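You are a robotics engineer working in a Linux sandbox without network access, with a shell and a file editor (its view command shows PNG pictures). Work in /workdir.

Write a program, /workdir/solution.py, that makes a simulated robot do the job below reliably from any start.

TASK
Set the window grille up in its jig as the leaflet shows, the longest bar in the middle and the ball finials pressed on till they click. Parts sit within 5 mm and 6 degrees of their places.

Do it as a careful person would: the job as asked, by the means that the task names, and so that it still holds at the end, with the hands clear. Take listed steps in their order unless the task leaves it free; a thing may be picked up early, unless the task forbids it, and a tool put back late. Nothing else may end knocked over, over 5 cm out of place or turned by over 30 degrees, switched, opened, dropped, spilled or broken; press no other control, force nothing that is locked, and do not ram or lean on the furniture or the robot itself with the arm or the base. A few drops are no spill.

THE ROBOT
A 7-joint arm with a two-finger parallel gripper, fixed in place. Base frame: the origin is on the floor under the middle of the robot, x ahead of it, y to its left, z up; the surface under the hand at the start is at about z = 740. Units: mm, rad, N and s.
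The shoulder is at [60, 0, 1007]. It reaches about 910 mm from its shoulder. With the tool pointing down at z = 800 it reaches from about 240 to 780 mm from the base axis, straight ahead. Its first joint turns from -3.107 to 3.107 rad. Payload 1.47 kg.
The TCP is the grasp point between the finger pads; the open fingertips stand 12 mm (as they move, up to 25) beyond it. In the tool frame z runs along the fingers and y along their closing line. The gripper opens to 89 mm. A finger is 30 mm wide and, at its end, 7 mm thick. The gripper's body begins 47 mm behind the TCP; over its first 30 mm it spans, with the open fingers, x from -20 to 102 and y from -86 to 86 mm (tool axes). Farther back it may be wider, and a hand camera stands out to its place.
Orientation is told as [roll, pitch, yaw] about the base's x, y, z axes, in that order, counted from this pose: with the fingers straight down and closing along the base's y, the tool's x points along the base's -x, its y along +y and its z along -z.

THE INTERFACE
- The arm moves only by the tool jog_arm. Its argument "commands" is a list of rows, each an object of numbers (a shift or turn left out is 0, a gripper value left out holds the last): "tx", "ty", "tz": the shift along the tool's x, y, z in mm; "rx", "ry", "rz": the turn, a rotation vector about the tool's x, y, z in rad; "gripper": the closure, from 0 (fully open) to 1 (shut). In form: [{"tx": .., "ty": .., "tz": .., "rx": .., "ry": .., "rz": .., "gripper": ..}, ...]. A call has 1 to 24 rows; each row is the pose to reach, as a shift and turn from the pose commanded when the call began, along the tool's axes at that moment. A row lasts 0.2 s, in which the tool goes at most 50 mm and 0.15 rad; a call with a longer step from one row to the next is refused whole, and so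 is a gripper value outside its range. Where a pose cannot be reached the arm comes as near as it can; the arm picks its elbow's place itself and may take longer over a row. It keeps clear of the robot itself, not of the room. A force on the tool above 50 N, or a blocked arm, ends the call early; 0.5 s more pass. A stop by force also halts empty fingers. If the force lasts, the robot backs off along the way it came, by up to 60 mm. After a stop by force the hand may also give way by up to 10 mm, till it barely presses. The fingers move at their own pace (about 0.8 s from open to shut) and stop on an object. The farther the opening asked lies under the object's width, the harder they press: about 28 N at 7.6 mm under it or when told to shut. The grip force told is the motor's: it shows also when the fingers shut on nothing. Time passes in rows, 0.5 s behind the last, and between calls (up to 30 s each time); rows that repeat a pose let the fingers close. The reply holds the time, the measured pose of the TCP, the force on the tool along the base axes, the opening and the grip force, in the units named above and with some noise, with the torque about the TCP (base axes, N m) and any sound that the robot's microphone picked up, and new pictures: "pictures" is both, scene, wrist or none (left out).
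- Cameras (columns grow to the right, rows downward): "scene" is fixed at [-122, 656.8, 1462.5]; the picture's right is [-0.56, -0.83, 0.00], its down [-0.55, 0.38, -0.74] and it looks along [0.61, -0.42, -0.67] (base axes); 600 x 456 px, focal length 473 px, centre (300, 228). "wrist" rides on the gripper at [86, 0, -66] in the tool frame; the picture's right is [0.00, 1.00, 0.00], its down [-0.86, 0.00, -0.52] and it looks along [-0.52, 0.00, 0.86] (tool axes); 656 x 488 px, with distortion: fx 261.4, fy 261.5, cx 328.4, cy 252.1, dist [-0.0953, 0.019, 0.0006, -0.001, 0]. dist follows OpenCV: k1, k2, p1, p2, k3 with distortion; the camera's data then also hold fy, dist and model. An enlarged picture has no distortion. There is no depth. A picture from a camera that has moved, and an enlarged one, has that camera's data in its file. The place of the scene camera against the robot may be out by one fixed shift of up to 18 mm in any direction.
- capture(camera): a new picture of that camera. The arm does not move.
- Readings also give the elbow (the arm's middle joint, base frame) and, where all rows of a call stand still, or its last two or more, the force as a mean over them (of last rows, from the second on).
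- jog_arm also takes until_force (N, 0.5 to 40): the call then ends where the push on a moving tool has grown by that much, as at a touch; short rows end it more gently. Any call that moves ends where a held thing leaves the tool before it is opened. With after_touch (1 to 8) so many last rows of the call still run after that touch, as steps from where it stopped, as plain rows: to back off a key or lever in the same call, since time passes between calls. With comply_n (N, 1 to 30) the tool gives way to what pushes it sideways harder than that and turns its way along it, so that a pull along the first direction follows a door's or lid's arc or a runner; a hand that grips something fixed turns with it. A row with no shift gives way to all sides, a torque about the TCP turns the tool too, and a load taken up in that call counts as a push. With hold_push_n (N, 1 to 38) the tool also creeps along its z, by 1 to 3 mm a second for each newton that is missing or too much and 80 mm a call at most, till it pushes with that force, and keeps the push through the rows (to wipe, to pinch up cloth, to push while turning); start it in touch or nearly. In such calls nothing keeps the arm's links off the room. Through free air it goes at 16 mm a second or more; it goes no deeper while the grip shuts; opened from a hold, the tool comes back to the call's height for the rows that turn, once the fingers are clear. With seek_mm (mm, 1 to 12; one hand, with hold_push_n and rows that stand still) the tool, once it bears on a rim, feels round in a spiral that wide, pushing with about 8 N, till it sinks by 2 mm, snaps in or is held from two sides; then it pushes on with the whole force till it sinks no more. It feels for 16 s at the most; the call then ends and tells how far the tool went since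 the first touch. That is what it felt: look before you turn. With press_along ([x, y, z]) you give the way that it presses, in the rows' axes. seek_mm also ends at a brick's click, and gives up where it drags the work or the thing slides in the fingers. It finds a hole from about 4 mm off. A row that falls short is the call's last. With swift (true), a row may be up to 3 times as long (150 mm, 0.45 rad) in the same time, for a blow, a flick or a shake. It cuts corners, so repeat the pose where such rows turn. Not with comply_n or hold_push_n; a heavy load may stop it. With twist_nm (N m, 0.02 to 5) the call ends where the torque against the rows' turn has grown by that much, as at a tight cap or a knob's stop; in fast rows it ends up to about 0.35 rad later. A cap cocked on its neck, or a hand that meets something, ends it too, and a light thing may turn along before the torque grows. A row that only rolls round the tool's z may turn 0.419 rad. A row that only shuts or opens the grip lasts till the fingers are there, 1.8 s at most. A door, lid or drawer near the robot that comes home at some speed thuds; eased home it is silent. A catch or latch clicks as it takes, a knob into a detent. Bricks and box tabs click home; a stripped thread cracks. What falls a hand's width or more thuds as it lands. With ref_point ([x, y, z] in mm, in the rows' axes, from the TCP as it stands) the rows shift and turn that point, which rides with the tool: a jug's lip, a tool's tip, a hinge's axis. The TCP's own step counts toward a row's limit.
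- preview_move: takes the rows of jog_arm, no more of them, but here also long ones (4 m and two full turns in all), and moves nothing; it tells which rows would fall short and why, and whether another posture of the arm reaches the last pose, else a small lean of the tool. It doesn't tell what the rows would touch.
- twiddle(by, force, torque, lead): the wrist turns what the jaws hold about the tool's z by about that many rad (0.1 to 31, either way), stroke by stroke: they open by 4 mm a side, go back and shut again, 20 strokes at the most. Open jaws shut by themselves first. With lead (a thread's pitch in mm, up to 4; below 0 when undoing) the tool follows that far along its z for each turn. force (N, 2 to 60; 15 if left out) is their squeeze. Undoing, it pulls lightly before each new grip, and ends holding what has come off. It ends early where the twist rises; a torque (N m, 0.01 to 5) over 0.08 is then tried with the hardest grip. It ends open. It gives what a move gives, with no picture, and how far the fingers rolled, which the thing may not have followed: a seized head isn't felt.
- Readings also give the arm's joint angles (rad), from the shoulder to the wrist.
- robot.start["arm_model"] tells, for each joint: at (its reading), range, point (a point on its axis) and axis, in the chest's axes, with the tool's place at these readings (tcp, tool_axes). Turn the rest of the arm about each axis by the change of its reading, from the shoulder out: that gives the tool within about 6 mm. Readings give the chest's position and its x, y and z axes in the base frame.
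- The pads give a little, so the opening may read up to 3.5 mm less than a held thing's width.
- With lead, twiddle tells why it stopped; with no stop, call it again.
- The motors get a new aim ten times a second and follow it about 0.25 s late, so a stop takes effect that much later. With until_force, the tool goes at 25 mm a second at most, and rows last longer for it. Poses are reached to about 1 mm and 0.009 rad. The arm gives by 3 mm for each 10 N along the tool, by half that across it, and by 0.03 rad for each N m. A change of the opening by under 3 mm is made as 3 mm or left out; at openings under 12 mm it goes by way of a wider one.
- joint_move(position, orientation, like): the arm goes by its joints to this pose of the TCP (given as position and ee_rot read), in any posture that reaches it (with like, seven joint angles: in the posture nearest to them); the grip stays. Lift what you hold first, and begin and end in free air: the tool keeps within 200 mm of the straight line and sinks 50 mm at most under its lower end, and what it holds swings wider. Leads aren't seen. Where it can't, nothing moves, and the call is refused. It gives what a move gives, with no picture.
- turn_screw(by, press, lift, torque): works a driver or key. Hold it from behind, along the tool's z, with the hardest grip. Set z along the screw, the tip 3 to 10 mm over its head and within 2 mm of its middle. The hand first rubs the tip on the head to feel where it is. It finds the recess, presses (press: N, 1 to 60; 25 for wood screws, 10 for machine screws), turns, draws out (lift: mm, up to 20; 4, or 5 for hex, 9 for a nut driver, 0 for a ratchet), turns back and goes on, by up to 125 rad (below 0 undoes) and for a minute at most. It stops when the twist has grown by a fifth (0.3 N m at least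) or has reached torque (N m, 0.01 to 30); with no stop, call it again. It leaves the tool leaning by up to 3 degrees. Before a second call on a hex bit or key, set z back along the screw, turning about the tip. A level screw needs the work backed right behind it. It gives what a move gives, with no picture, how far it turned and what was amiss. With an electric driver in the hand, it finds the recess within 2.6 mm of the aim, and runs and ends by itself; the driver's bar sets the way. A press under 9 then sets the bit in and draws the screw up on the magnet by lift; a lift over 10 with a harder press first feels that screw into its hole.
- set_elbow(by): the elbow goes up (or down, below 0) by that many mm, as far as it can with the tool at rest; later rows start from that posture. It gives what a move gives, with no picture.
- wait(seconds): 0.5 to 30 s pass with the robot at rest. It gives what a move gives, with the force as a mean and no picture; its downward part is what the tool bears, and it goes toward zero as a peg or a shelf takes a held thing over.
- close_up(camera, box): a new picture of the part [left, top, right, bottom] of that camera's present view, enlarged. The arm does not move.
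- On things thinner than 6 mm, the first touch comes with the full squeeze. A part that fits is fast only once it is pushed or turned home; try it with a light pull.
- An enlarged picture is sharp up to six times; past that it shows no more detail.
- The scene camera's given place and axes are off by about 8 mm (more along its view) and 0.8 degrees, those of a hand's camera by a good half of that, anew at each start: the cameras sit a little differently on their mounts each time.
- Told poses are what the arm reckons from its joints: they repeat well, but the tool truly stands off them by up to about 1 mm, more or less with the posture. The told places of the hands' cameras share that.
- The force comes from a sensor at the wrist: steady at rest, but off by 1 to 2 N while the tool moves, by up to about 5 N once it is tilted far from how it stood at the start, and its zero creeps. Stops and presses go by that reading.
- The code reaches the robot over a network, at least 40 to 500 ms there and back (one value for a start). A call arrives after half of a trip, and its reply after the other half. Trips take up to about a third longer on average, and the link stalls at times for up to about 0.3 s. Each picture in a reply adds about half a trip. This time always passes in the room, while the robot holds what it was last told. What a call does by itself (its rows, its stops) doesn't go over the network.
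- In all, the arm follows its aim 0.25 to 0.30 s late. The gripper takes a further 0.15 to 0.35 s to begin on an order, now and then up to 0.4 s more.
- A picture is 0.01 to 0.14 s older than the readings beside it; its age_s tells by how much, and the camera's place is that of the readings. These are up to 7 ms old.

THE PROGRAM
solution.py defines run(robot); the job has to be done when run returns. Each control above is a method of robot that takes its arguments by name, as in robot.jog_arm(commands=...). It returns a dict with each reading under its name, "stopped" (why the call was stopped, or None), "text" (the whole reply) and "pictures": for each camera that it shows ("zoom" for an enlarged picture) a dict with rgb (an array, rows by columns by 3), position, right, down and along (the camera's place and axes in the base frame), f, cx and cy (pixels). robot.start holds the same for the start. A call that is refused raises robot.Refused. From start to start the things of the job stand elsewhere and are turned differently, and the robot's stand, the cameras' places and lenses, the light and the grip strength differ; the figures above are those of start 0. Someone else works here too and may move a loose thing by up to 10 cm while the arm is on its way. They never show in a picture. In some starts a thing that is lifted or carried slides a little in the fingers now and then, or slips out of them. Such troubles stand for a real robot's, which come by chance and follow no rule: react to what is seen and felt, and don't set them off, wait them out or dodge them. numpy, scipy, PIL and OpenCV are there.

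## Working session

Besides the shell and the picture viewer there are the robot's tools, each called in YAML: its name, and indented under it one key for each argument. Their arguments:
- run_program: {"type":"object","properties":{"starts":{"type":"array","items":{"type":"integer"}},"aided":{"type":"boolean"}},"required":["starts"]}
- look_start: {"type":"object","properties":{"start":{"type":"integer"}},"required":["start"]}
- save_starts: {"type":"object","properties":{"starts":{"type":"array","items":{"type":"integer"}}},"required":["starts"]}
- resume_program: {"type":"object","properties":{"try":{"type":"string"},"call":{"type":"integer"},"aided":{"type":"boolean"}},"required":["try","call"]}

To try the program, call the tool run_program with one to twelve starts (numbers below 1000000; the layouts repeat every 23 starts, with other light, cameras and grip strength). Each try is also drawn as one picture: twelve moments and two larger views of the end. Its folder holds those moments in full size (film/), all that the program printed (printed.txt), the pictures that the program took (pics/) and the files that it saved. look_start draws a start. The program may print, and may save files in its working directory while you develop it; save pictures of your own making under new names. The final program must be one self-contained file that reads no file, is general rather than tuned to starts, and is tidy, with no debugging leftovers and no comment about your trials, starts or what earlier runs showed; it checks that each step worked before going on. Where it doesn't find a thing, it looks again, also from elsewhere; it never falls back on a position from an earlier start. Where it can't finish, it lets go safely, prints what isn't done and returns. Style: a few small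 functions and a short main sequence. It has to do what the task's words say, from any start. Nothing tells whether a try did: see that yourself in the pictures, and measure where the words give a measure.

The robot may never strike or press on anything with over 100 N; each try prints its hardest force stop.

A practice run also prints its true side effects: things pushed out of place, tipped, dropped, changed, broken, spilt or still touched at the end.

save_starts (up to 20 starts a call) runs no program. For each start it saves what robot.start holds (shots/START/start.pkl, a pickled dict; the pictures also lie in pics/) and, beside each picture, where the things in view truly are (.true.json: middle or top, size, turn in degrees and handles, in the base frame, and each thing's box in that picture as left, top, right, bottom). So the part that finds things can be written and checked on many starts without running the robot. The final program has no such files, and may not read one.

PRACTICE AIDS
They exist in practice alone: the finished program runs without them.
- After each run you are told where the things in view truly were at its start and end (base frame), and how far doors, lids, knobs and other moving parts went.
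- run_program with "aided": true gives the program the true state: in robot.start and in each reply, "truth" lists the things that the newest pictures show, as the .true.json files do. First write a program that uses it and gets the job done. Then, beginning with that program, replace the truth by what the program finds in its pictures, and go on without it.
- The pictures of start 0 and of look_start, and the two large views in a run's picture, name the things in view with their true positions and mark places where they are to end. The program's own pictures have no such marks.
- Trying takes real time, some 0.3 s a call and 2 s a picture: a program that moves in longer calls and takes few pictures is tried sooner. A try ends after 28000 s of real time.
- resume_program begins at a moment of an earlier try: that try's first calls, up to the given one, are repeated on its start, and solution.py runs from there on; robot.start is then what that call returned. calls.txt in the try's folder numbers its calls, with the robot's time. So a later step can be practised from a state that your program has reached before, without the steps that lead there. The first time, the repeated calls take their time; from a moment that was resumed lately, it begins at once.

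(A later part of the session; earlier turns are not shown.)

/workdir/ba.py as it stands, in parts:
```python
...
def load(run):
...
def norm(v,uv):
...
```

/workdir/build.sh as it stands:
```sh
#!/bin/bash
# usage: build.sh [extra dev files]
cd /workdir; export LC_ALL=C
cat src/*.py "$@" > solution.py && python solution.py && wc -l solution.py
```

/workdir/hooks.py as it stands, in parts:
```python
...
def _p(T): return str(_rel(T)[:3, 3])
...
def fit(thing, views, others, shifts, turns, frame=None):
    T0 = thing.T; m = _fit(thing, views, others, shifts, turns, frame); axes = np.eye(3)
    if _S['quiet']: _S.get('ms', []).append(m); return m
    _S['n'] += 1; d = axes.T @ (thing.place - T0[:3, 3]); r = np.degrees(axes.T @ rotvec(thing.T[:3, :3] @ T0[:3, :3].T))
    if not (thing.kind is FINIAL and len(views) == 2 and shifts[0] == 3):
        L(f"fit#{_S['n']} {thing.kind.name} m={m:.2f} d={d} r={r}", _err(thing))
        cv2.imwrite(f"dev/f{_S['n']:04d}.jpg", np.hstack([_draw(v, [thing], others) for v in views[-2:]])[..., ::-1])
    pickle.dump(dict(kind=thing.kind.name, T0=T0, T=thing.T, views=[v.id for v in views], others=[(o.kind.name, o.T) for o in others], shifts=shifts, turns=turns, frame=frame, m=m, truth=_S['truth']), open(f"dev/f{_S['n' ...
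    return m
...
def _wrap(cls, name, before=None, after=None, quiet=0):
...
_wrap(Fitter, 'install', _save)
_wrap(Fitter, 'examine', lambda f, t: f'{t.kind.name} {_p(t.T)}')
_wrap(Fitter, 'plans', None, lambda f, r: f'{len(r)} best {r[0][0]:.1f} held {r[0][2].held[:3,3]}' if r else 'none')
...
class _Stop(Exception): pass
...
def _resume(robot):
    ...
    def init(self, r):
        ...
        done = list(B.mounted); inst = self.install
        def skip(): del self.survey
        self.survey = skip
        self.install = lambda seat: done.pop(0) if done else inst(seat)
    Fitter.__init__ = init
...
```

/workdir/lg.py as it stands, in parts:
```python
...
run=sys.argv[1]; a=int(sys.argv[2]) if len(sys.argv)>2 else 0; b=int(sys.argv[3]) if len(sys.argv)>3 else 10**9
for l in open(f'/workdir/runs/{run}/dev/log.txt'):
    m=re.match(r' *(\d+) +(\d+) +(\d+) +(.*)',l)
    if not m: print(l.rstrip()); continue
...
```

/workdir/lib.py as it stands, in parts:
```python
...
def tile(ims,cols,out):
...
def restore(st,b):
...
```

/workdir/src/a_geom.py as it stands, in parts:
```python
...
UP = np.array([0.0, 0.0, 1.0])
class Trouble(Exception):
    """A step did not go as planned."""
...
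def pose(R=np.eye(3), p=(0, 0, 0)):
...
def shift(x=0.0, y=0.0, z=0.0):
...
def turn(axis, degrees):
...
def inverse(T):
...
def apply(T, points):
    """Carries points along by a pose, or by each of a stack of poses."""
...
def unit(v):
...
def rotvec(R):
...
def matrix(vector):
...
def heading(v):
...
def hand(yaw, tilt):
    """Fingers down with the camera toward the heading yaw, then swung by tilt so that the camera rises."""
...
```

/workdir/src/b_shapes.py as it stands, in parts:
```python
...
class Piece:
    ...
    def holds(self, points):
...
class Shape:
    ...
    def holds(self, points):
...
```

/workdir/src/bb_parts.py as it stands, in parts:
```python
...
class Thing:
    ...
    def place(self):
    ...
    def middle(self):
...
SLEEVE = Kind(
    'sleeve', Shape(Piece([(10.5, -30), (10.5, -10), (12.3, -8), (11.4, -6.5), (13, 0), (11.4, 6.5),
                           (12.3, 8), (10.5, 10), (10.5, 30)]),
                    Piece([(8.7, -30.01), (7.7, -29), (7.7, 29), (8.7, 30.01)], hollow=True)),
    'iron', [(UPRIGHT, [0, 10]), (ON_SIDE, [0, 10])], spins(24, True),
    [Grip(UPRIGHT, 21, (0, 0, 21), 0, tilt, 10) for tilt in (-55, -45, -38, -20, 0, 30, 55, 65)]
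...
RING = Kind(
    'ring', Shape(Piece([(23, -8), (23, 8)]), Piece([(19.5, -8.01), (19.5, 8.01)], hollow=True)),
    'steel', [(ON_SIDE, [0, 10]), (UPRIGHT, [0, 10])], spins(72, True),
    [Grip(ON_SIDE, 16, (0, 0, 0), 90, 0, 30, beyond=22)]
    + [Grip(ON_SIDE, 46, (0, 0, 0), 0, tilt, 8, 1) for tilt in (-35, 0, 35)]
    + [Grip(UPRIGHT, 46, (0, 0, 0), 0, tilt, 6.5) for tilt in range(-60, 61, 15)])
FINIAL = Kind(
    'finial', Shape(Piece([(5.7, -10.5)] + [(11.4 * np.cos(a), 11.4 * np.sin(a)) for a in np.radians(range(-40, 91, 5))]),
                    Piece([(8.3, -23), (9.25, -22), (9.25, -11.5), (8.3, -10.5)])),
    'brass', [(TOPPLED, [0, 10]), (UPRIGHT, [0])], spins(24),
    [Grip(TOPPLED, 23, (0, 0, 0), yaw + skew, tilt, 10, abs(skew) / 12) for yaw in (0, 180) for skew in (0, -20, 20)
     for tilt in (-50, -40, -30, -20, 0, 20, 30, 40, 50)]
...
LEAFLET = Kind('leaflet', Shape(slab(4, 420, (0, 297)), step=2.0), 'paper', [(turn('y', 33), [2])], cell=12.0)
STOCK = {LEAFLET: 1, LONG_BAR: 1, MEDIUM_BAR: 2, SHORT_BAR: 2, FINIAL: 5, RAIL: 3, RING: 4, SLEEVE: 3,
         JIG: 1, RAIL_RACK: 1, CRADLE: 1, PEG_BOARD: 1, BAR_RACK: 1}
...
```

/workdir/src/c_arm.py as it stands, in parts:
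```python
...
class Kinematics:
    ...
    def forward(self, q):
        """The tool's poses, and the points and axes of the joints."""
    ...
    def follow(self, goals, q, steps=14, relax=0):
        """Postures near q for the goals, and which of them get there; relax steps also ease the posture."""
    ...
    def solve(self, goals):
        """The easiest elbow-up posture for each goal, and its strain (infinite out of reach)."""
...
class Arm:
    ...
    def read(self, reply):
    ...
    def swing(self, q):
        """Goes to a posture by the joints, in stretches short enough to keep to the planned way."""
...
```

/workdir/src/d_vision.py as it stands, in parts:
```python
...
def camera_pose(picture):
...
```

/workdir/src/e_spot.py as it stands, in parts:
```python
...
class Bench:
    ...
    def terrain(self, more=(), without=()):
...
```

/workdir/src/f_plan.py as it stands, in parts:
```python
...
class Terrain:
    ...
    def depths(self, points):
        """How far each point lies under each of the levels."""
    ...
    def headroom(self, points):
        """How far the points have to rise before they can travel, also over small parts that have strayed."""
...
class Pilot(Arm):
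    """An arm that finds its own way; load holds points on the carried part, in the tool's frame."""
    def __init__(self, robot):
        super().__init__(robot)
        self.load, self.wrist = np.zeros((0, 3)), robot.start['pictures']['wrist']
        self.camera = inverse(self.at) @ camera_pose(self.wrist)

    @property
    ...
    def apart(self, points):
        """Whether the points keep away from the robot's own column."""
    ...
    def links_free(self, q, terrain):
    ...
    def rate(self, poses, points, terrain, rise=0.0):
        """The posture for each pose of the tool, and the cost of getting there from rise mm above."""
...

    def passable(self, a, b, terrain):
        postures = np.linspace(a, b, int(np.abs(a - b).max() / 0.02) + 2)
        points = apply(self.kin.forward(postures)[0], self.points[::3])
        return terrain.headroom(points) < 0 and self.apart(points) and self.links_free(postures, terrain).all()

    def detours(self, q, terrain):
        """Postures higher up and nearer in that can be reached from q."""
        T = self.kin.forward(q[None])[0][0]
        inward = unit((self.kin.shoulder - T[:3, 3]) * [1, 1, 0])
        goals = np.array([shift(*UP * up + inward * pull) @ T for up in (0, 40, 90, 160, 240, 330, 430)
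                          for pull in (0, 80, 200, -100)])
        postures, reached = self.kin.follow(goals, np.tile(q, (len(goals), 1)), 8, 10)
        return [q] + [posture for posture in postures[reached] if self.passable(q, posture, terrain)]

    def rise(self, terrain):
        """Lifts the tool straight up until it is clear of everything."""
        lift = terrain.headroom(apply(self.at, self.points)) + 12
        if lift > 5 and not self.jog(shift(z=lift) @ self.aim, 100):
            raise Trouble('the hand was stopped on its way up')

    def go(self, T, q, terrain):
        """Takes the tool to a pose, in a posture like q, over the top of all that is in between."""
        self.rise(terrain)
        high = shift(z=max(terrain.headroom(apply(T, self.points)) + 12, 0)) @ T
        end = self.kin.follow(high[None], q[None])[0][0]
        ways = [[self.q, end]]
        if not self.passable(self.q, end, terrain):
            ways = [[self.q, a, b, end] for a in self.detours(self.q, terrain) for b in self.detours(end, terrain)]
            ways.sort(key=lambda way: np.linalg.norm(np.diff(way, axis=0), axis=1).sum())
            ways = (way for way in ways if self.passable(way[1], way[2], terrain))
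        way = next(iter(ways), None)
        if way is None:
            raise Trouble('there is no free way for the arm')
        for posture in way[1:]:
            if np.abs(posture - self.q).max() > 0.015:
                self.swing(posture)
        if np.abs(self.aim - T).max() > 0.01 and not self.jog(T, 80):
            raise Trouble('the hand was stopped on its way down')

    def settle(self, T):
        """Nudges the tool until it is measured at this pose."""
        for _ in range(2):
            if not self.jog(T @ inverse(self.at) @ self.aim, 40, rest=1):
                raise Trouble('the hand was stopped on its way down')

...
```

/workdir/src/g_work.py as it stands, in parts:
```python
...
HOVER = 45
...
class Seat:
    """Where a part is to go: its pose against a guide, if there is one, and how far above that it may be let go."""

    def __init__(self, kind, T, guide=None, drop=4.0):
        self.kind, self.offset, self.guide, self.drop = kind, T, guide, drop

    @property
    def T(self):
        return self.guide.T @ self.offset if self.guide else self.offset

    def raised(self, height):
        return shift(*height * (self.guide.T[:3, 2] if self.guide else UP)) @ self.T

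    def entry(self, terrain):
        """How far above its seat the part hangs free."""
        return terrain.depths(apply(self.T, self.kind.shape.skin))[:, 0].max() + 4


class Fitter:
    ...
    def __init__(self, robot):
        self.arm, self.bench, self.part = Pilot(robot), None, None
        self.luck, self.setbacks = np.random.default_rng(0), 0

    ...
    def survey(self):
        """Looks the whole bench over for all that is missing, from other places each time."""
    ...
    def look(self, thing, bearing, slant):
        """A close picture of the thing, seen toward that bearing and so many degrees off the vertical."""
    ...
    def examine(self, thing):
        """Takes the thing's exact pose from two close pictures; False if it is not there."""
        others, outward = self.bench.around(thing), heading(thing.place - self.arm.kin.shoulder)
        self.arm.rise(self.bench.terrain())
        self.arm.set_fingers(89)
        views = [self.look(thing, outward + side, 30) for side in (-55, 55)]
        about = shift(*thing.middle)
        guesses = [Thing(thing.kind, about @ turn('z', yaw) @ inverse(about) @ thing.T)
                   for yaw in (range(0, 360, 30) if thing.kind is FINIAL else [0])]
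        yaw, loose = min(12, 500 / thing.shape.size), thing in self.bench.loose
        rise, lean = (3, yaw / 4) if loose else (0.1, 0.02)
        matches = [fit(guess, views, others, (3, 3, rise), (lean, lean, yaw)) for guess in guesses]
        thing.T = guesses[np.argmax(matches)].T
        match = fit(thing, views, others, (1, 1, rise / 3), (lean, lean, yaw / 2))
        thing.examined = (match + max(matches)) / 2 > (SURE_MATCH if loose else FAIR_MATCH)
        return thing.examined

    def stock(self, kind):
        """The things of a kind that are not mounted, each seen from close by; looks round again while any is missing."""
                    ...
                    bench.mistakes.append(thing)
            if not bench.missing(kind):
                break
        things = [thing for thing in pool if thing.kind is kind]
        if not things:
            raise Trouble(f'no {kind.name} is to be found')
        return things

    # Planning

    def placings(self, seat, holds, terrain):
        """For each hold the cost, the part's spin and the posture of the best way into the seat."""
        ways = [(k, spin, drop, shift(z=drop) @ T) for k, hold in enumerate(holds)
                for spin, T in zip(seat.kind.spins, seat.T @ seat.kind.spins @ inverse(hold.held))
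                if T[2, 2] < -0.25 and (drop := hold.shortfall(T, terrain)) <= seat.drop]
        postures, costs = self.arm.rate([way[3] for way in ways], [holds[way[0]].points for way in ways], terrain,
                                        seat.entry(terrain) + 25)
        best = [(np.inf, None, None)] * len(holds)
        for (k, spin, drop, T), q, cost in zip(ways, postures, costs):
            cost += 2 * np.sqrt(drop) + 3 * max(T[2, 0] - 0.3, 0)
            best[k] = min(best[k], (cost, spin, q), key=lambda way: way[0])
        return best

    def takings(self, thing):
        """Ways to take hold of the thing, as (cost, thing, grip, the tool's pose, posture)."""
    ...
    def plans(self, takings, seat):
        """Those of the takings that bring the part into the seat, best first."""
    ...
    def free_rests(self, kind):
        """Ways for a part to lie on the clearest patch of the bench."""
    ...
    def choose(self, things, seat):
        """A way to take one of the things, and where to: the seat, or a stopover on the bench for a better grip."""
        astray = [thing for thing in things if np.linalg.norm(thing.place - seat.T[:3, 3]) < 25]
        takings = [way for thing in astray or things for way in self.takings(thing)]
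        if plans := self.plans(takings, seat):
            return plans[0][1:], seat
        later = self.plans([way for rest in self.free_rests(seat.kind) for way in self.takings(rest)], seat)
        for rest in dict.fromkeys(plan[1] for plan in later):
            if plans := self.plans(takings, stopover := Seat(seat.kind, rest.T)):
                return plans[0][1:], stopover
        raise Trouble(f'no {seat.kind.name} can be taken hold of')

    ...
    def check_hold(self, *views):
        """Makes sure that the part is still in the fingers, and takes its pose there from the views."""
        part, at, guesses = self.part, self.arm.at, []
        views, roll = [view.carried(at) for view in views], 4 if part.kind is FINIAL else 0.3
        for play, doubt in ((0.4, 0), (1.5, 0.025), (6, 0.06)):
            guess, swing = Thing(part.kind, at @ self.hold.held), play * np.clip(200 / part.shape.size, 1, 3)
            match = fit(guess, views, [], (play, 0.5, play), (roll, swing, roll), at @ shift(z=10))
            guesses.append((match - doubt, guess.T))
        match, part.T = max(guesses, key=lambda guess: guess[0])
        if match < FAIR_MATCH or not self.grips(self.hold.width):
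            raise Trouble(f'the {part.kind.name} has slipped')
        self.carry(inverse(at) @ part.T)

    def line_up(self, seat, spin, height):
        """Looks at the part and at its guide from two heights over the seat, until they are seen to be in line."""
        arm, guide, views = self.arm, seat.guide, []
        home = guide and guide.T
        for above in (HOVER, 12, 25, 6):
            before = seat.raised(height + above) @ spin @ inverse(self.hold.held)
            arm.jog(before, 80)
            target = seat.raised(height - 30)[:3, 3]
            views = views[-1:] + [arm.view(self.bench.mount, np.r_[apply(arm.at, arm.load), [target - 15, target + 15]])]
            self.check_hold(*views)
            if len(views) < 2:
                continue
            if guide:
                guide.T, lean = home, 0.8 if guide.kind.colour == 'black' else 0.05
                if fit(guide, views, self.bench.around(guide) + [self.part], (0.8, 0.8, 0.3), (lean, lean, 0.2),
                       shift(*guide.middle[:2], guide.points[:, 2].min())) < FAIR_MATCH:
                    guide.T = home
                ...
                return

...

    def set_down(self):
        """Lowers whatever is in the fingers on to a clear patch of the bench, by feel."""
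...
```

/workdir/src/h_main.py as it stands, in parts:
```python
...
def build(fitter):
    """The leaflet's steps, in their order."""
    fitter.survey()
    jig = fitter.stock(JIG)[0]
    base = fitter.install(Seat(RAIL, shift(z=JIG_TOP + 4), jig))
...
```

View /workdir/v/sheet.png

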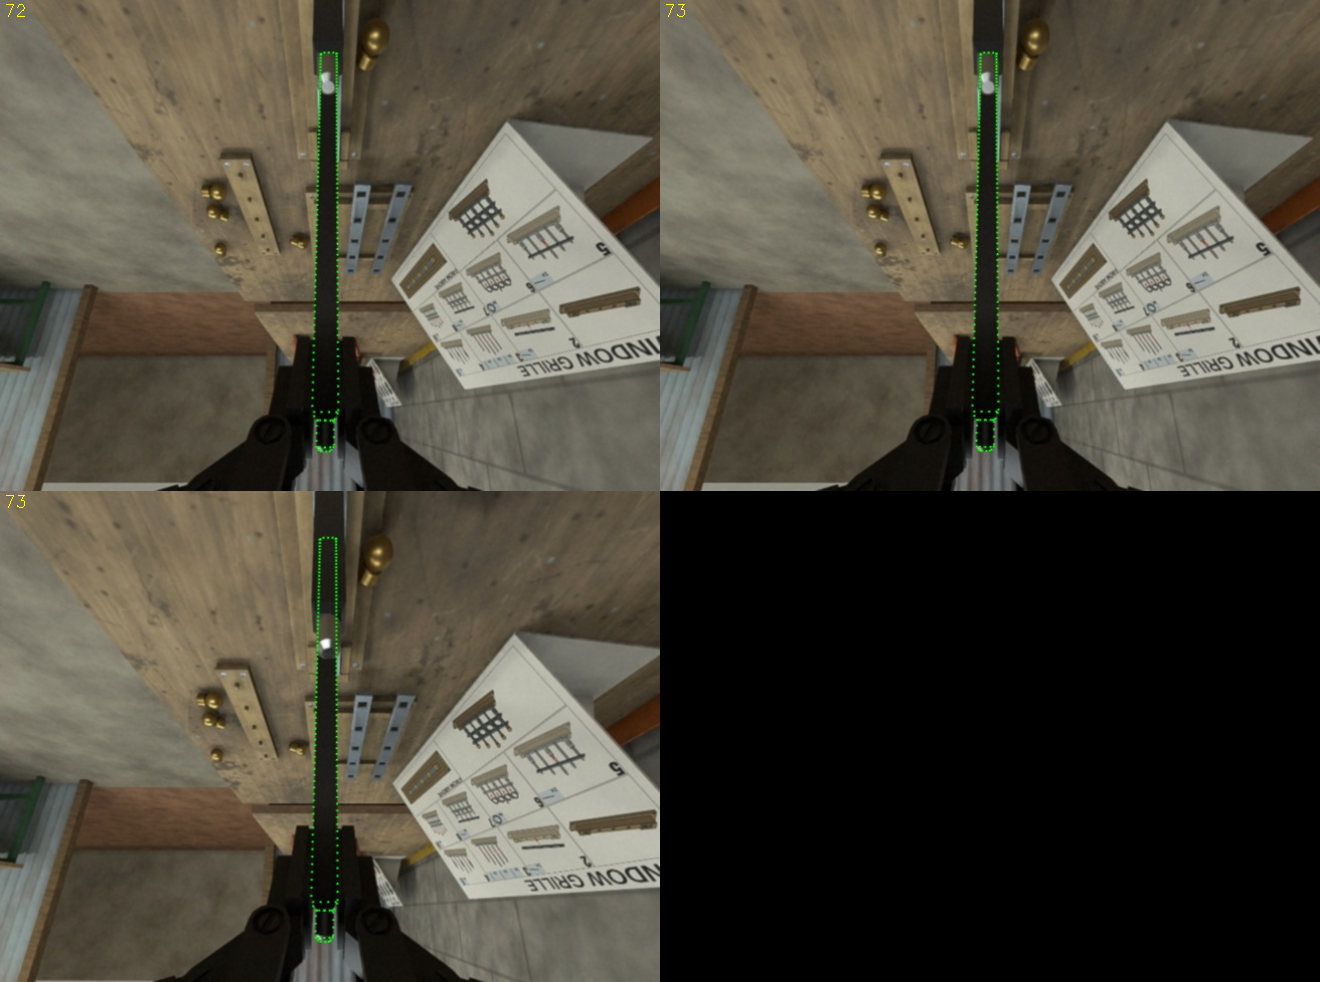

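```bash
cd /workdir && export OMP_NUM_THREADS=1 && cat >> lib.py <<'E'
def dry(run,n):
    """Fitter with a robot that only pretends to move"""
    st=pickle.load(open(f'runs/{run}/dev/start.pkl','rb')); b=pickle.load(open(f'runs/{run}/dev/s{n:04d}.pkl','rb')); f=restore(st,b); a=f.arm
    for nm in ('fixtures','loose','mounted'):
        for t,(_,_,e) in zip(getattr(f.bench,nm),b[nm]): t.examined=e
    def setq(q): a.q=q; a.at=a.aim=a.kin.forward(q[None])[0][0]
    def jog(T,*x,**k):
        q=a.q
        for s in np.linspace(0,1,6)[1:]:
            w=inverse(a.at)@T; q,ok=a.kin.follow((a.at@pose(matrix(rotvec(w[:3,:3])*s),w[:3,3]*s))[None],q[None]); q=q[0]
        setq(q)
        if not ok[0]: print('jog short')
        return True
    a.jog=jog; a.swing=setq; a.set_fingers=lambda w:setattr(a,'opening',w); a.pause=lambda *x:None; a.view=lambda *x:None; setq(b['q']); a.setq=setq
    return f
E
ls runs/018_start6/dev/s*; python lg.py 018_start6 0 2000 | grep -c survey;  python lg.py 018_start6 0 2000 | grep "survey\|install\|TROUBLE" | tr '\n' ';' | cut -c1-700; cat > t22.py <<'E'
from lib import *
n=int(sorted(glob.glob('runs/018_start6/dev/s0*'))[-1][-8:-4]); f=dry('018_start6',n); a=f.arm
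S=[t for t in f.bench.loose if t.kind is SLEEVE]
for t in S:
    o=heading(t.place-a.kin.shoulder)
    for side in (-55,55):
        try: f.look(t,o+side,30); print(t.place,side,'ok',a.q,a.at[:3,3])
        except Trouble as e:
            T=f.bench.terrain(); P=apply(a.at,a.points); print(t.place,side,e,a.q,a.at[:3,3],T.headroom(P),a.apart(P),a.links_free(a.q[None],T))
E
python t22.py
```

```text
runs/018_start6/dev/s0070.pkl
runs/018_start6/dev/s0139.pkl
runs/018_start6/dev/s0199.pkl
runs/018_start6/dev/s0232.pkl
runs/018_start6/dev/s0569.pkl
runs/018_start6/dev/s0670.pkl
runs/018_start6/dev/s0714.pkl
runs/018_start6/dev/start.pkl
7
0 survey ;70 install ==== rail [0 0 48.];139 install ==== short bar [-116.5 -0.1 194.8];199 install ==== short bar [115.8 0 194.5];232 install ==== medium bar [-57.8 -0.6 219.2];262 survey ;331 survey ;400 survey ;472 survey ;569 install ==== medium bar [58.2 0.1 219.1];569 survey ;670 install ==== long bar [0 0.1 243.9];714 install ==== sleeve [-115.8 -0.7 81.5];743 TROUBLE in examine there is no free way for the arm;746 TROUBLE in examine there is no free way for the arm;749 TROUBLE in examine there is no free way for the arm;751 STOP survey;
[627.89 -11.07 769.22] -55 ok [-0.06  0.42  0.03  1.72 -0.01  1.   -2.12] [632.52 -19.72 886.34]
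[627.89 -11.07 769.22] 55 ok [ 0.02  0.42 -0.03  1.72  0.01  1.    2.08] [633.07  -2.73 886.34]
[ 566.98 -241.94  768.8 ] -55 ok [-0.48  0.4   0.03  1.75 -0.01  0.99 -2.28] [ 569.22 -251.5   885.92]
[ 566.98 -241.94  768.8 ] 55 ok [-0.41  0.4  -0.03  1.75  0.01  0.99  2.18] [ 575.64 -237.31  885.92]
[ 367.32 -112.6   769.89] -55 there is no free way for the arm [-0.41  0.4  -0.03  1.75  0.01  0.99  2.18] [ 575.64 -237.31  885.92] -14.592256763616433 True [ True]
[ 367.32 -112.6   769.89] 55 ok [-0.37 -0.35  0.04  2.64  0.02  0.85  2.28] [ 375.97 -107.96  887.  ]
```

```bash
cd /workdir && export OMP_NUM_THREADS=1 && cat > t22.py <<'E'
from lib import *
f=dry('018_start6',714); a=f.arm
t=[t for t in f.bench.loose if t.kind is SLEEVE and t.place[0]<400][0]
def go(T,q,terrain):
    high = shift(z=max(terrain.headroom(apply(T, a.points)) + 12, 0)) @ T
    end,ok = a.kin.follow(high[None], q[None]); P=apply(a.kin.forward(end)[0][0],a.points)
    print(T[:3,3],high[:3,3],q,end,ok,terrain.headroom(P),a.apart(P),a.links_free(end,terrain),len(a.detours(end[0],terrain)),T[:3,2])
a.go=go
f.look(t,heading(t.place-a.kin.shoulder)-55,30)
E
python t22.py; python lg.py 018_start6 232 670 | grep "medium" | cut -c1-120 | head -24
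```

```text
[ 367.   -122.41  887.  ] [ 367.   -122.41  887.  ] [-0.35 -0.36 -0.03  2.65 -0.01  0.86 -1.94] [[-0.35 -0.36 -0.03  2.65 -0.01  0.86 -1.94]] [ True] -80.43837139679283 True [ True] 3 [ 0. -0. -1.]
232 install ==== medium bar [-57.8 -0.6 219.2]
232 examine medium bar [373.2 -96.2 218.6]
247 fit#34 medium bar m=0.76 d=[0 0 0] r=[-0.2 0 5.8] e=[0.5 0.5 0]
247 fit#35 medium bar m=0.77 d=[0 0 0] r=[0 0 0.4] e=[0.5 0.5 0]
247 examine medium bar [326.3 -94.6 218.7]
262 fit#36 medium bar m=0.33 d=[0.7 -3.6 3.2] r=[-0.2 0.2 11.8] e=[-0.1 -2. 3.2]
262 fit#37 medium bar m=0.35 d=[0.2 0.1 0] r=[0 0 2.8] e=[0.1 -1.9 3.2]
319 best -> medium bar 0.57/0.36 [644. -310 856.] medium bar 0.50/0.23 [662. -301. 857.]
319 examine medium bar [-158.9 -182.9 217.8]
331 fit#38 medium bar m=0.24 d=[5.6 -9.1 -0.2] r=[0.8 2.3 -2.4] 
331 fit#39 medium bar m=0.26 d=[1.3 0.4 -0.4] r=[0 0.5 0] 
388 best -> medium bar 0.62/0.29 [647. -306. 856.] medium bar 0.43/0.25 [365. 161. 750]
388 examine medium bar [-158.7 -188.5 218.3]
400 fit#40 medium bar m=0.14 d=[3. 2.7 3.5] r=[-0.6 0.1 -0.5] 
400 fit#41 medium bar m=0.15 d=[0.1 0.4 0] r=[-0.1 0.1 -0.2] 
460 best -> medium bar 0.39/0.26 [366. 162. 751.]
460 examine medium bar [208.5 94.8 9.8]
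472 fit#42 medium bar m=0.33 d=[-0.7 -0.9 -2.8] r=[-0.4 0 0] 
472 fit#43 medium bar m=0.33 d=[-0.1 0.2 0.3] r=[-0.2 0 -0.1] 
533 take medium bar [371.1 -96.1 204.7] yaw -0 tilt 10
540 fit#44 medium bar m=0.87 d=[-0.2 0.1 0] r=[-0.1 0 0] e=[0.3 0.5 0]
569 fit#51 medium bar m=0.81 d=[0.6 0.2 0.5] r=[0 0.1 0.2] e=[0.7 0.5 0.2]
569 fit#52 medium bar m=0.81 d=[1.4 0.4 0.1] r=[0 0 0.1] e=[1.7 0.8 -0.2]
569 install ==== medium bar [58.2 0.1 219.1]
```

```bash
cd /workdir && export OMP_NUM_THREADS=1 && python - <<'E'
p='src/f_plan.py'; s=open(p).read()
a=s.index("    def detours(self"); b=s.index("    def rise(self")
s=s[:a]+'''    def detours(self, q, terrain):
        """Postures that can be reached from q: higher up, nearer in, or just somewhat different."""
        T = self.kin.forward(q[None])[0][0]
        inward = unit((self.kin.shoulder - T[:3, 3]) * [1, 1, 0])
        goals = np.array([shift(*UP * up + inward * pull) @ T for up in (0, 40, 90, 160, 240, 330, 430)
                          for pull in (0, 80, 200, -100)])
        postures, reached = self.kin.follow(goals, np.tile(q, (len(goals), 1)), 8, 10)
        others = np.clip(q + self.luck.normal(0, 0.35, (60, 7)), self.kin.low, self.kin.high)
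        others = others[self.kin.forward(others)[0][:, 2, 3] > T[2, 3] + 40]
        return [q] + [posture for posture in np.r_[postures[reached], others] if self.passable(q, posture, terrain)]

'''+s[b:]
s=s.replace("        self.camera = inverse(self.at) @ camera_pose(self.wrist)\n","        self.camera, self.luck = inverse(self.at) @ camera_pose(self.wrist), np.random.default_rng(0)\n")
open(p,'w').write(s)
p='src/g_work.py'; s=open(p).read()
s=s.replace("""        self.arm, self.bench, self.part = Pilot(robot), None, None
        self.luck, self.setbacks = np.random.default_rng(0), 0""","""        self.arm, self.bench, self.part, self.setbacks = Pilot(robot), None, None, 0""")
s=s.replace("self.luck","self.arm.luck")
s=s.replace("""        about = shift(*thing.middle)
        guesses = [Thing(thing.kind, about @ turn('z', yaw) @ inverse(about) @ thing.T)
                   for yaw in (range(0, 360, 30) if thing.kind is FINIAL else [0])]
""","""        about, post = shift(*thing.middle), thing.kind.colour == 'black' and thing.T[2, 2] > 0.9
        guesses = [Thing(thing.kind, about @ turn('z', yaw) @ inverse(about) @ thing.T)
                   for yaw in (range(0, 360, 30) if thing.kind is FINIAL else range(0, 90, 15) if post else [0])]
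""")
s=s.replace("match = fit(guess, views, [], (play","match = fit(guess, views, self.bench.things, (play")
s=s.replace("""        best = [(np.inf, None, None)] * len(holds)
        for (k, spin, drop, T), q, cost in zip(ways, postures, costs):
            cost += 2 * np.sqrt(drop) + 3 * max(T[2, 0] - 0.3, 0)
""","""        best, foot = [(np.inf, None, None)] * len(holds), Thing(seat.kind, seat.T).foot
        for (k, spin, drop, T), q, cost in zip(ways, postures, costs):
            sight = np.linspace((T @ self.arm.camera)[:3, 3], foot, 40) + UP * (entry + 12)
            cost += 2 * np.sqrt(drop) + 3 * max(T[2, 0] - 0.3, 0) + 3 * (terrain.depths(sight)[:, 1] > 0).any()
""")
s=s.replace("""        postures, costs = self.arm.rate([way[3] for way in ways], [holds[way[0]].points for way in ways], terrain,
                                        seat.entry(terrain) + 25)""","""        entry = seat.entry(terrain)
        postures, costs = self.arm.rate([way[3] for way in ways], [holds[way[0]].points for way in ways], terrain,
                                        entry + HOVER)""")
s=s.replace("shift(*guide.middle[:2], guide.points[:, 2].min()))","shift(*guide.foot))")
s=s.replace("""        later = self.plans([way for rest in self.free_rests(seat.kind) for way in self.takings(rest)], seat)
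        for rest in dict.fromkeys(plan[1] for plan in later):""","""        rests = self.free_rests(seat.kind)
        later = self.plans([way for rest in rests for way in self.takings(rest)], seat)
        for rest in dict.fromkeys([plan[1] for plan in later] + rests):""")
open(p,'w').write(s)
p='src/bb_parts.py'; s=open(p).read()
s=s.replace("""    @property
    def points(self):
        return apply(self.T, self.shape.sample)
""","""    @property
    def points(self):
        return apply(self.T, self.shape.sample)

    @property
    def foot(self):
        return np.r_[self.middle[:2], self.points[:, 2].min()]
""")
open(p,'w').write(s)
E
cat > t22.py <<'E'
from lib import *
f=dry('018_start6',714); a=f.arm
for t in [t for t in f.bench.loose if t.kind is SLEEVE]:
  for side in (-55,55): t0=time.time(); f.look(t,heading(t.place-a.kin.shoulder)+side,30); print(round(time.time()-t0,1),end=' ')
f=dry('018_start1',1158); a=f.arm
t=[t for t in f.bench.loose if t.kind is RING][0]; print(t.T)
for w in f.takings(t): print(round(w[0],1),w[3][:3,2],w[3][2,0].round(2))
for tilt in range(0,70,10):
    T=shift(*t.place+[0,0,20])@hand(heading(t.place-a.kin.shoulder),tilt); T2=shift(*t.place+[0,0,20])@hand(180+heading(t.place-a.kin.shoulder),-tilt); q,c=a.kin.solve(np.array([T,T2])); print(tilt,T[:3,2],c,q[0],q[1])
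E
python t22.py
```

```text
18.8 0.4 0.4 0.4 12.0 Traceback (most recent call last):
  File "/workdir/t22.py", line 4, in <module>
    for side in (-55,55): t0=time.time(); f.look(t,heading(t.place-a.kin.shoulder)+side,30); print(round(time.time()-t0,1),end=' ')
                                          ~~~~~~^^^^^^^^^^^^^^^^^^^^^^^^^^^^^^^^^^^^^^^^^^^
  File "g_work", line 72, in look
  File "f_plan", line 131, in face
  File "f_plan", line 106, in go
lib.Trouble: there is no free way for the arm
```

```bash
cd /workdir && export OMP_NUM_THREADS=1 && cat > t22.py <<'E'
from lib import *
f=dry('018_start6',714); a=f.arm; q=np.array([-0.35,-0.36,-0.03,2.65,-0.01,0.86,-1.94]); terrain=f.bench.terrain(); a.opening=89
T = a.kin.forward(q[None])[0][0]
goals = np.array([shift(*UP * up) @ T for up in (0, 40, 90, 160, 240, 330, 430)])
P,ok=a.kin.follow(goals, np.tile(q, (len(goals), 1)), 8, 10)
for p,o in zip(P,ok):
    Q=np.linspace(q,p,20); pts=apply(a.kin.forward(Q)[0],a.points[::3]); print(p,o,terrain.headroom(pts),a.apart(pts),a.links_free(Q,terrain).all())
t0=time.time(); D=a.detours(q,terrain); print(len(D),time.time()-t0)
for t in f.bench.things: print(t.kind.name,t.middle.round(),end='; ')
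E
python t22.py
```

```text
[-0.36 -0.36 -0.02  2.65 -0.    0.86 -1.95] True -77.8924910226259 True True
[-0.37 -0.43 -0.01  2.58 -0.    1.   -1.94] True -77.8924910226259 True True
[-0.37 -0.48 -0.01  2.47 -0.    1.16 -1.94] True 41.2124844656621 True True
[-0.36 -0.51 -0.01  2.29 -0.    1.37 -1.94] True 43.72399249915702 True True
[-0.36 -0.47 -0.01  2.04 -0.    1.59 -1.94] True 47.94392833851066 True True
[-0.36 -0.37 -0.01  1.68 -0.    1.84 -1.94] True 54.845784344106164 True True
[-0.36 -0.12 -0.02  1.09  0.    2.18 -1.95] True 58.54942065347518 True True
3 0.2755756378173828
leaflet [ 737. -512.  872.]; jig [ 460. -150.  766.]; rail rack [ 506. -480.  750.]; ring cradle [340. 121. 748.]; peg board [ 340. -440.  749.]; bar rack [556. 176. 763.]; finial [ 388. -206.  750.]; finial [ 378. -337.  749.]; finial [ 283. -461.  749.]; finial [ 238. -515.  750.]; finial [ 391. -435.  751.]; rail [ 505. -479.  766.]; rail [ 559. -482.  766.]; ring [378. -51. 748.]; ring [308. -96. 763.]; ring [396. 102. 763.]; ring [ 283. -165.  763.]; sleeve [628. -11. 769.]; sleeve [ 567. -242.  769.]; sleeve [ 367. -113.  770.]; rail [ 460. -150.  787.]; short bar [ 461. -266.  845.]; short bar [461. -34. 845.]; medium bar [ 462. -207.  857.]; medium bar [461. -91. 857.]; long bar [ 462. -149.  869.]; 
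```

```bash
cd /workdir && export OMP_NUM_THREADS=1 && python - <<'E'
p='src/f_plan.py'; s=open(p).read()
a=s.index("    def passable(self"); b=s.index("    def settle(self")
s=s[:a]+'''    def passable(self, a, b, terrain):
        """Whether the arm can go by its joints from one posture to the other."""
        for step in (0.2, 0.02):
            postures = np.linspace(a, b, int(np.abs(a - b).max() / step) + 2)
            points = apply(self.kin.forward(postures)[0], self.points[::3])
            if terrain.headroom(points) > 0 or not self.apart(points) or not self.links_free(postures, terrain).all():
                return False
        return True

    def exits(self, T, q, terrain, winding):
        """Ways out of a pose, as the pose straight above it to begin with and the postures to go through from there."""
        least = max(terrain.headroom(apply(T, self.points)) + 12, 0)
        poses = np.array([shift(z=least + more) @ T for more in (0, 50, 110, 180)])
        postures, reached = self.kin.follow(poses, np.tile(q, (len(poses), 1)))
        exits = [(T, [q]) for T, q in zip(poses[reached], postures[reached])] or [(T, [q])]
        if winding:
            T, (q,) = exits[-1]
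            inward = unit((self.kin.shoulder - T[:3, 3]) * [1, 1, 0])
            goals = np.array([shift(*UP * up + inward * pull) @ T for up in (0, 50, 120, 200, 300)
                              for pull in (0, 80, 200, -100)])
            postures, reached = self.kin.follow(goals, np.tile(q, (len(goals), 1)), 8, 10)
            others = np.clip(q + self.luck.normal(0, 0.35, (40, 7)), self.kin.low, self.kin.high)
            others = others[self.kin.forward(others)[0][:, 2, 3] > T[2, 3] + 40]
            exits += [(T, [q, via]) for via in np.r_[postures[reached], others] if self.passable(q, via, terrain)]
        return exits

    def routes(self, T, q, terrain):
        """Free ways to the pose, as the poses in which they leave and arrive and the postures between, short ones first."""
        for winding in (False, True):
            ways = itertools.product(self.exits(self.aim, self.q, terrain, winding), self.exits(T, q, terrain, winding))
            for (leave, out), (arrive, back) in sorted(ways, key=lambda way: np.linalg.norm(
                    np.diff([self.q, *way[0][1], *way[1][1][::-1], q], axis=0), axis=1).sum()):
                if self.passable(out[-1], back[-1], terrain):
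                    yield leave, out[1:] + back[::-1], arrive

    def slide(self, T, speed):
        if np.abs(self.aim - T).max() > 0.02 and not self.jog(T, speed):
            raise Trouble('the hand was stopped on its way')

    def rise(self, terrain):
        """Lifts the tool straight up until it is clear of everything."""
        lift = terrain.headroom(apply(self.at, self.points)) + 12
        self.slide(shift(z=lift * (lift > 5)) @ self.aim, 100)

    def go(self, T, q, terrain):
        """Takes the tool to a pose, in a posture like q, over the top of all that is in between."""
        for leave, postures, _ in self.routes(T, q, terrain):
            if leave[2, 3] > self.aim[2, 3] + 3:
                self.slide(leave, 100)
            for posture in postures:
                if np.abs(posture - self.q).max() > 0.015:
                    self.swing(posture)
            return self.slide(T, 80)
        raise Trouble('there is no free way for the arm')

'''+s[b:]
s=s.replace("""as the poses in which they leave and arrive and the postures between, short ones first.""","""as the pose to rise to and the postures to go through, the short ones first.""")
s=s.replace("for (leave, out), (arrive, back) in","for (leave, out), (_, back) in").replace("yield leave, out[1:] + back[::-1], arrive","yield leave, out[1:] + back[::-1]").replace("for leave, postures, _ in self.routes","for leave, postures in self.routes")
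s=s.replace("""            if not self.jog(T @ inverse(self.at) @ self.aim, 40, rest=1):
                raise Trouble('the hand was stopped on its way down')""","""            if not self.jog(T @ inverse(self.at) @ self.aim, 40, rest=1):
                raise Trouble('the hand was stopped on its way')""")
open(p,'w').write(s)
E
cat > t22.py <<'E'
from lib import *
f=dry('018_start6',714); a=f.arm
for t in [t for t in f.bench.loose if t.kind in (SLEEVE,RING,FINIAL)]:
  for side in (-55,55): t0=time.time(); f.look(t,heading(t.place-a.kin.shoulder)+side,30); print(round(time.time()-t0,1),end=' ')
f=dry('018_start1',1158); a=f.arm
t=[t for t in f.bench.loose if t.kind is RING][0]; print(t.T)
for w in f.takings(t): print(round(w[0],1),w[3][:3,2],w[3][2,0].round(2))
for tilt in range(0,70,10):
    T=shift(*t.place+[0,0,20])@hand(heading(t.place-a.kin.shoulder),tilt); T2=shift(*t.place+[0,0,20])@hand(180+heading(t.place-a.kin.shoulder),-tilt); q,c=a.kin.solve(np.array([T,T2])); print(tilt,T[:3,2],c,q[0],q[1])
E
python t22.py
```

```text
0.5 0.4 0.4 0.5 0.4 0.4 0.4 0.4 0.4 0.4 0.4 0.5 0.3 0.5 0.5 0.4 0.5 0.4 1.1 0.4 0.4 0.3 0.4 0.4 [[  0.25   0.97  -0.   241.22]
 [ -0.97   0.25  -0.   791.29]
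 [ -0.     0.     1.   747.38]
 [  0.     0.     0.     1.  ]]
0.6 [ 0.32  0.38 -0.87] 0.5
0.5 [ 0.29  0.41 -0.87] 0.5
0.4 [ 0.25  0.43 -0.87] 0.5
0.4 [ 0.21  0.45 -0.87] 0.5
0.5 [ 0.17  0.47 -0.87] 0.5
0.5 [ 0.13  0.48 -0.87] 0.5
0.7 [ 0.09  0.49 -0.87] 0.5
0.9 [ 0.05  0.5  -0.87] 0.5
1.7 [ 0.    0.5  -0.87] 0.5
3.2 [ 0.62  0.35 -0.71] 0.71
1.8 [ 0.58  0.4  -0.71] 0.71
1.6 [ 0.55  0.45 -0.71] 0.71
1.6 [ 0.5   0.5  -0.71] 0.71
1.6 [ 0.46  0.54 -0.71] 0.71
1.6 [ 0.41  0.58 -0.71] 0.71
2.4 [ 0.36  0.61 -0.71] 0.71
3.4 [ 0.3   0.64 -0.71] 0.71
0 [ 0. -0. -1.] [inf inf] [ 1.35  1.6  -0.    0.75  0.    2.3   0.  ] [ 1.36  1.51  0.35  0.75 -0.47  1.74 -2.9 ]
10 [ 0.04  0.17 -0.98] [inf inf] [ 1.35  1.32 -0.    0.75  0.    1.23 -0.  ] [ 1.31  1.48  0.4   0.75 -0.45  1.31 -2.9 ]
20 [ 0.08  0.33 -0.94] [inf inf] [ 1.35  1.25 -0.    0.75  0.    0.82 -0.  ] [ 1.24  1.44  0.44  0.75 -0.5   0.95 -2.9 ]
30 [ 0.11  0.49 -0.87] [0.11 1.17] [ 1.35  1.21 -0.    0.94  0.    0.48 -0.  ] [ 1.15  1.25  0.38  0.91 -0.56  0.53 -2.89]
40 [ 0.14  0.63 -0.77] [0.   0.42] [ 1.35  1.15 -0.    1.16  0.    0.14 -0.  ] [ 1.16  1.18  0.24  1.11 -0.63  0.2  -2.73]
50 [ 0.17  0.75 -0.64] [0.   0.24] [ 1.35  1.17  0.    1.26  0.   -0.15 -0.  ] [ 1.26  1.19 -0.02  1.15 -0.85 -0.11 -2.34]
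60 [ 0.19  0.84 -0.5 ] [0.  0.3] [ 1.35  1.24  0.    1.27 -0.   -0.41  0.  ] [ 1.18  1.28  0.44  1.21  0.43 -0.44  2.37]
```

```bash
cd /workdir && export OMP_NUM_THREADS=1 && python - <<'E'
p='src/h_main.py'; s=open(p).read()
s=s.replace("    fitter.survey()\n","    fitter.take_stock()\n")
open(p,'w').write(s)
p='src/g_work.py'; s=open(p).read()
s=s.replace("    # Planning\n",'''    def take_stock(self):
        """Finds all the parts and fixtures."""
        self.survey()
        for kind in STOCK:
            if kind is not LEAFLET:
                with contextlib.suppress(Trouble):
                    self.stock(kind)

    # Planning
''')
open(p,'w').write(s)
p='hooks.py'; s=open(p).read()
s=s.replace("        def skip(): del self.survey\n        self.survey = skip\n","        self.take_stock = lambda: None\n")
s=s.replace("if not (thing.kind is FINIAL and len(views) == 2 and shifts[0] == 3):","if shifts[0] != 3:")
s=s.replace("_wrap(Fitter, 'examine', lambda f, t: f'{t.kind.name} {_p(t.T)}')","_wrap(Fitter, 'examine', lambda f, t: f'{t.kind.name} {_p(t.T)}', lambda f, r: r)")
open(p,'w').write(s)
E
cat > an.py <<'E'
# anomalies of runs: an.py 019
import sys,re,glob,collections,numpy as np
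M=collections.defaultdict(list)
for run in sorted(glob.glob(f'/workdir/runs/{sys.argv[1]}*')):
    print('##',run.split('/')[-1]); ctx=''; kind=''; out=[]; last=''
    for l in open(run+'/dev/log.txt'):
        m=re.match(r' *(\d+) +(\d+) +(\d+) +(.*)',l)
        if not m: out.append(l.rstrip()); continue
        n=m[1]; t=re.sub(r'\s+',' ',m[4]).replace('[ ','[').replace(' ]',']'); w=t.split()
        if w[0] in('examine','take','put','sits') and '->' not in t: ctx=w[0]
        if w[0]=='install' and '====' in t: kind=t.split('==== ')[1].split(' [')[0]
        f=re.match(r'fit#(\d+) (.*) m=([\d.]+)',t)
        if f: M[(f[2].split()[-1] if 'bar' in f[2] and 'rack' not in f[2] else f[2],ctx)].append(float(f[3])); last=t
        h=re.match(r'hold#(\d+) m=(\d+)/(\d+)/(\d+) d=\[(.*?)\] r=\[(.*?)\]',t)
        if h:
            M[(kind.split()[-1],'hold')].append(max(map(int,h.groups()[1:4]))/100); d,r=(np.abs(np.array(x.split(),float)).max() for x in h.groups()[4:6])
            if d>2.5 or r>(4 if kind in('finial','ring','sleeve') else 1.5): out.append(f'{n} {kind} {t[:75]}')
        if 'examine -> False' in t: out.append(f'{n} reject {last[:32]}'+(' REAL' if 'e=' in last else ''))
        elif 'TROUBLE' in t or 'REFUSED' in t or 'STOP' in t or 'set_down' in t or t.startswith('end'): out.append(f'{n} {t[:90]}'+(f' t={m[2]} cpu={m[3]}' if t.startswith('end') else ''))
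        elif '-> False' in t: out.append(f'{n} {kind} {t[:15]}')
        elif t.startswith('survey') and n!='0': out.append(f'{n} survey')
        elif t.startswith('~') and 'F changed' not in t and 'snap' not in t: out.append(f'{n} {kind} {t[:80]}')
    print(' | '.join(out))
if len(sys.argv)>2:
  for k in sorted(M): print(*k,len(M[k]),np.percentile(M[k],[0,10,50]).round(2),end='; ')
E
echo "dict(survey=10, recover=8)" > dev.cfg; ./build.sh hooks.py; rm -rf runs/01[56]_start4/pics runs/017_start4/pics runs/018*/pics; df -h /workdir | tail -1
```

```text
1509 solution.py
/dev/vda        252G  2.2G   79G   3% /
```

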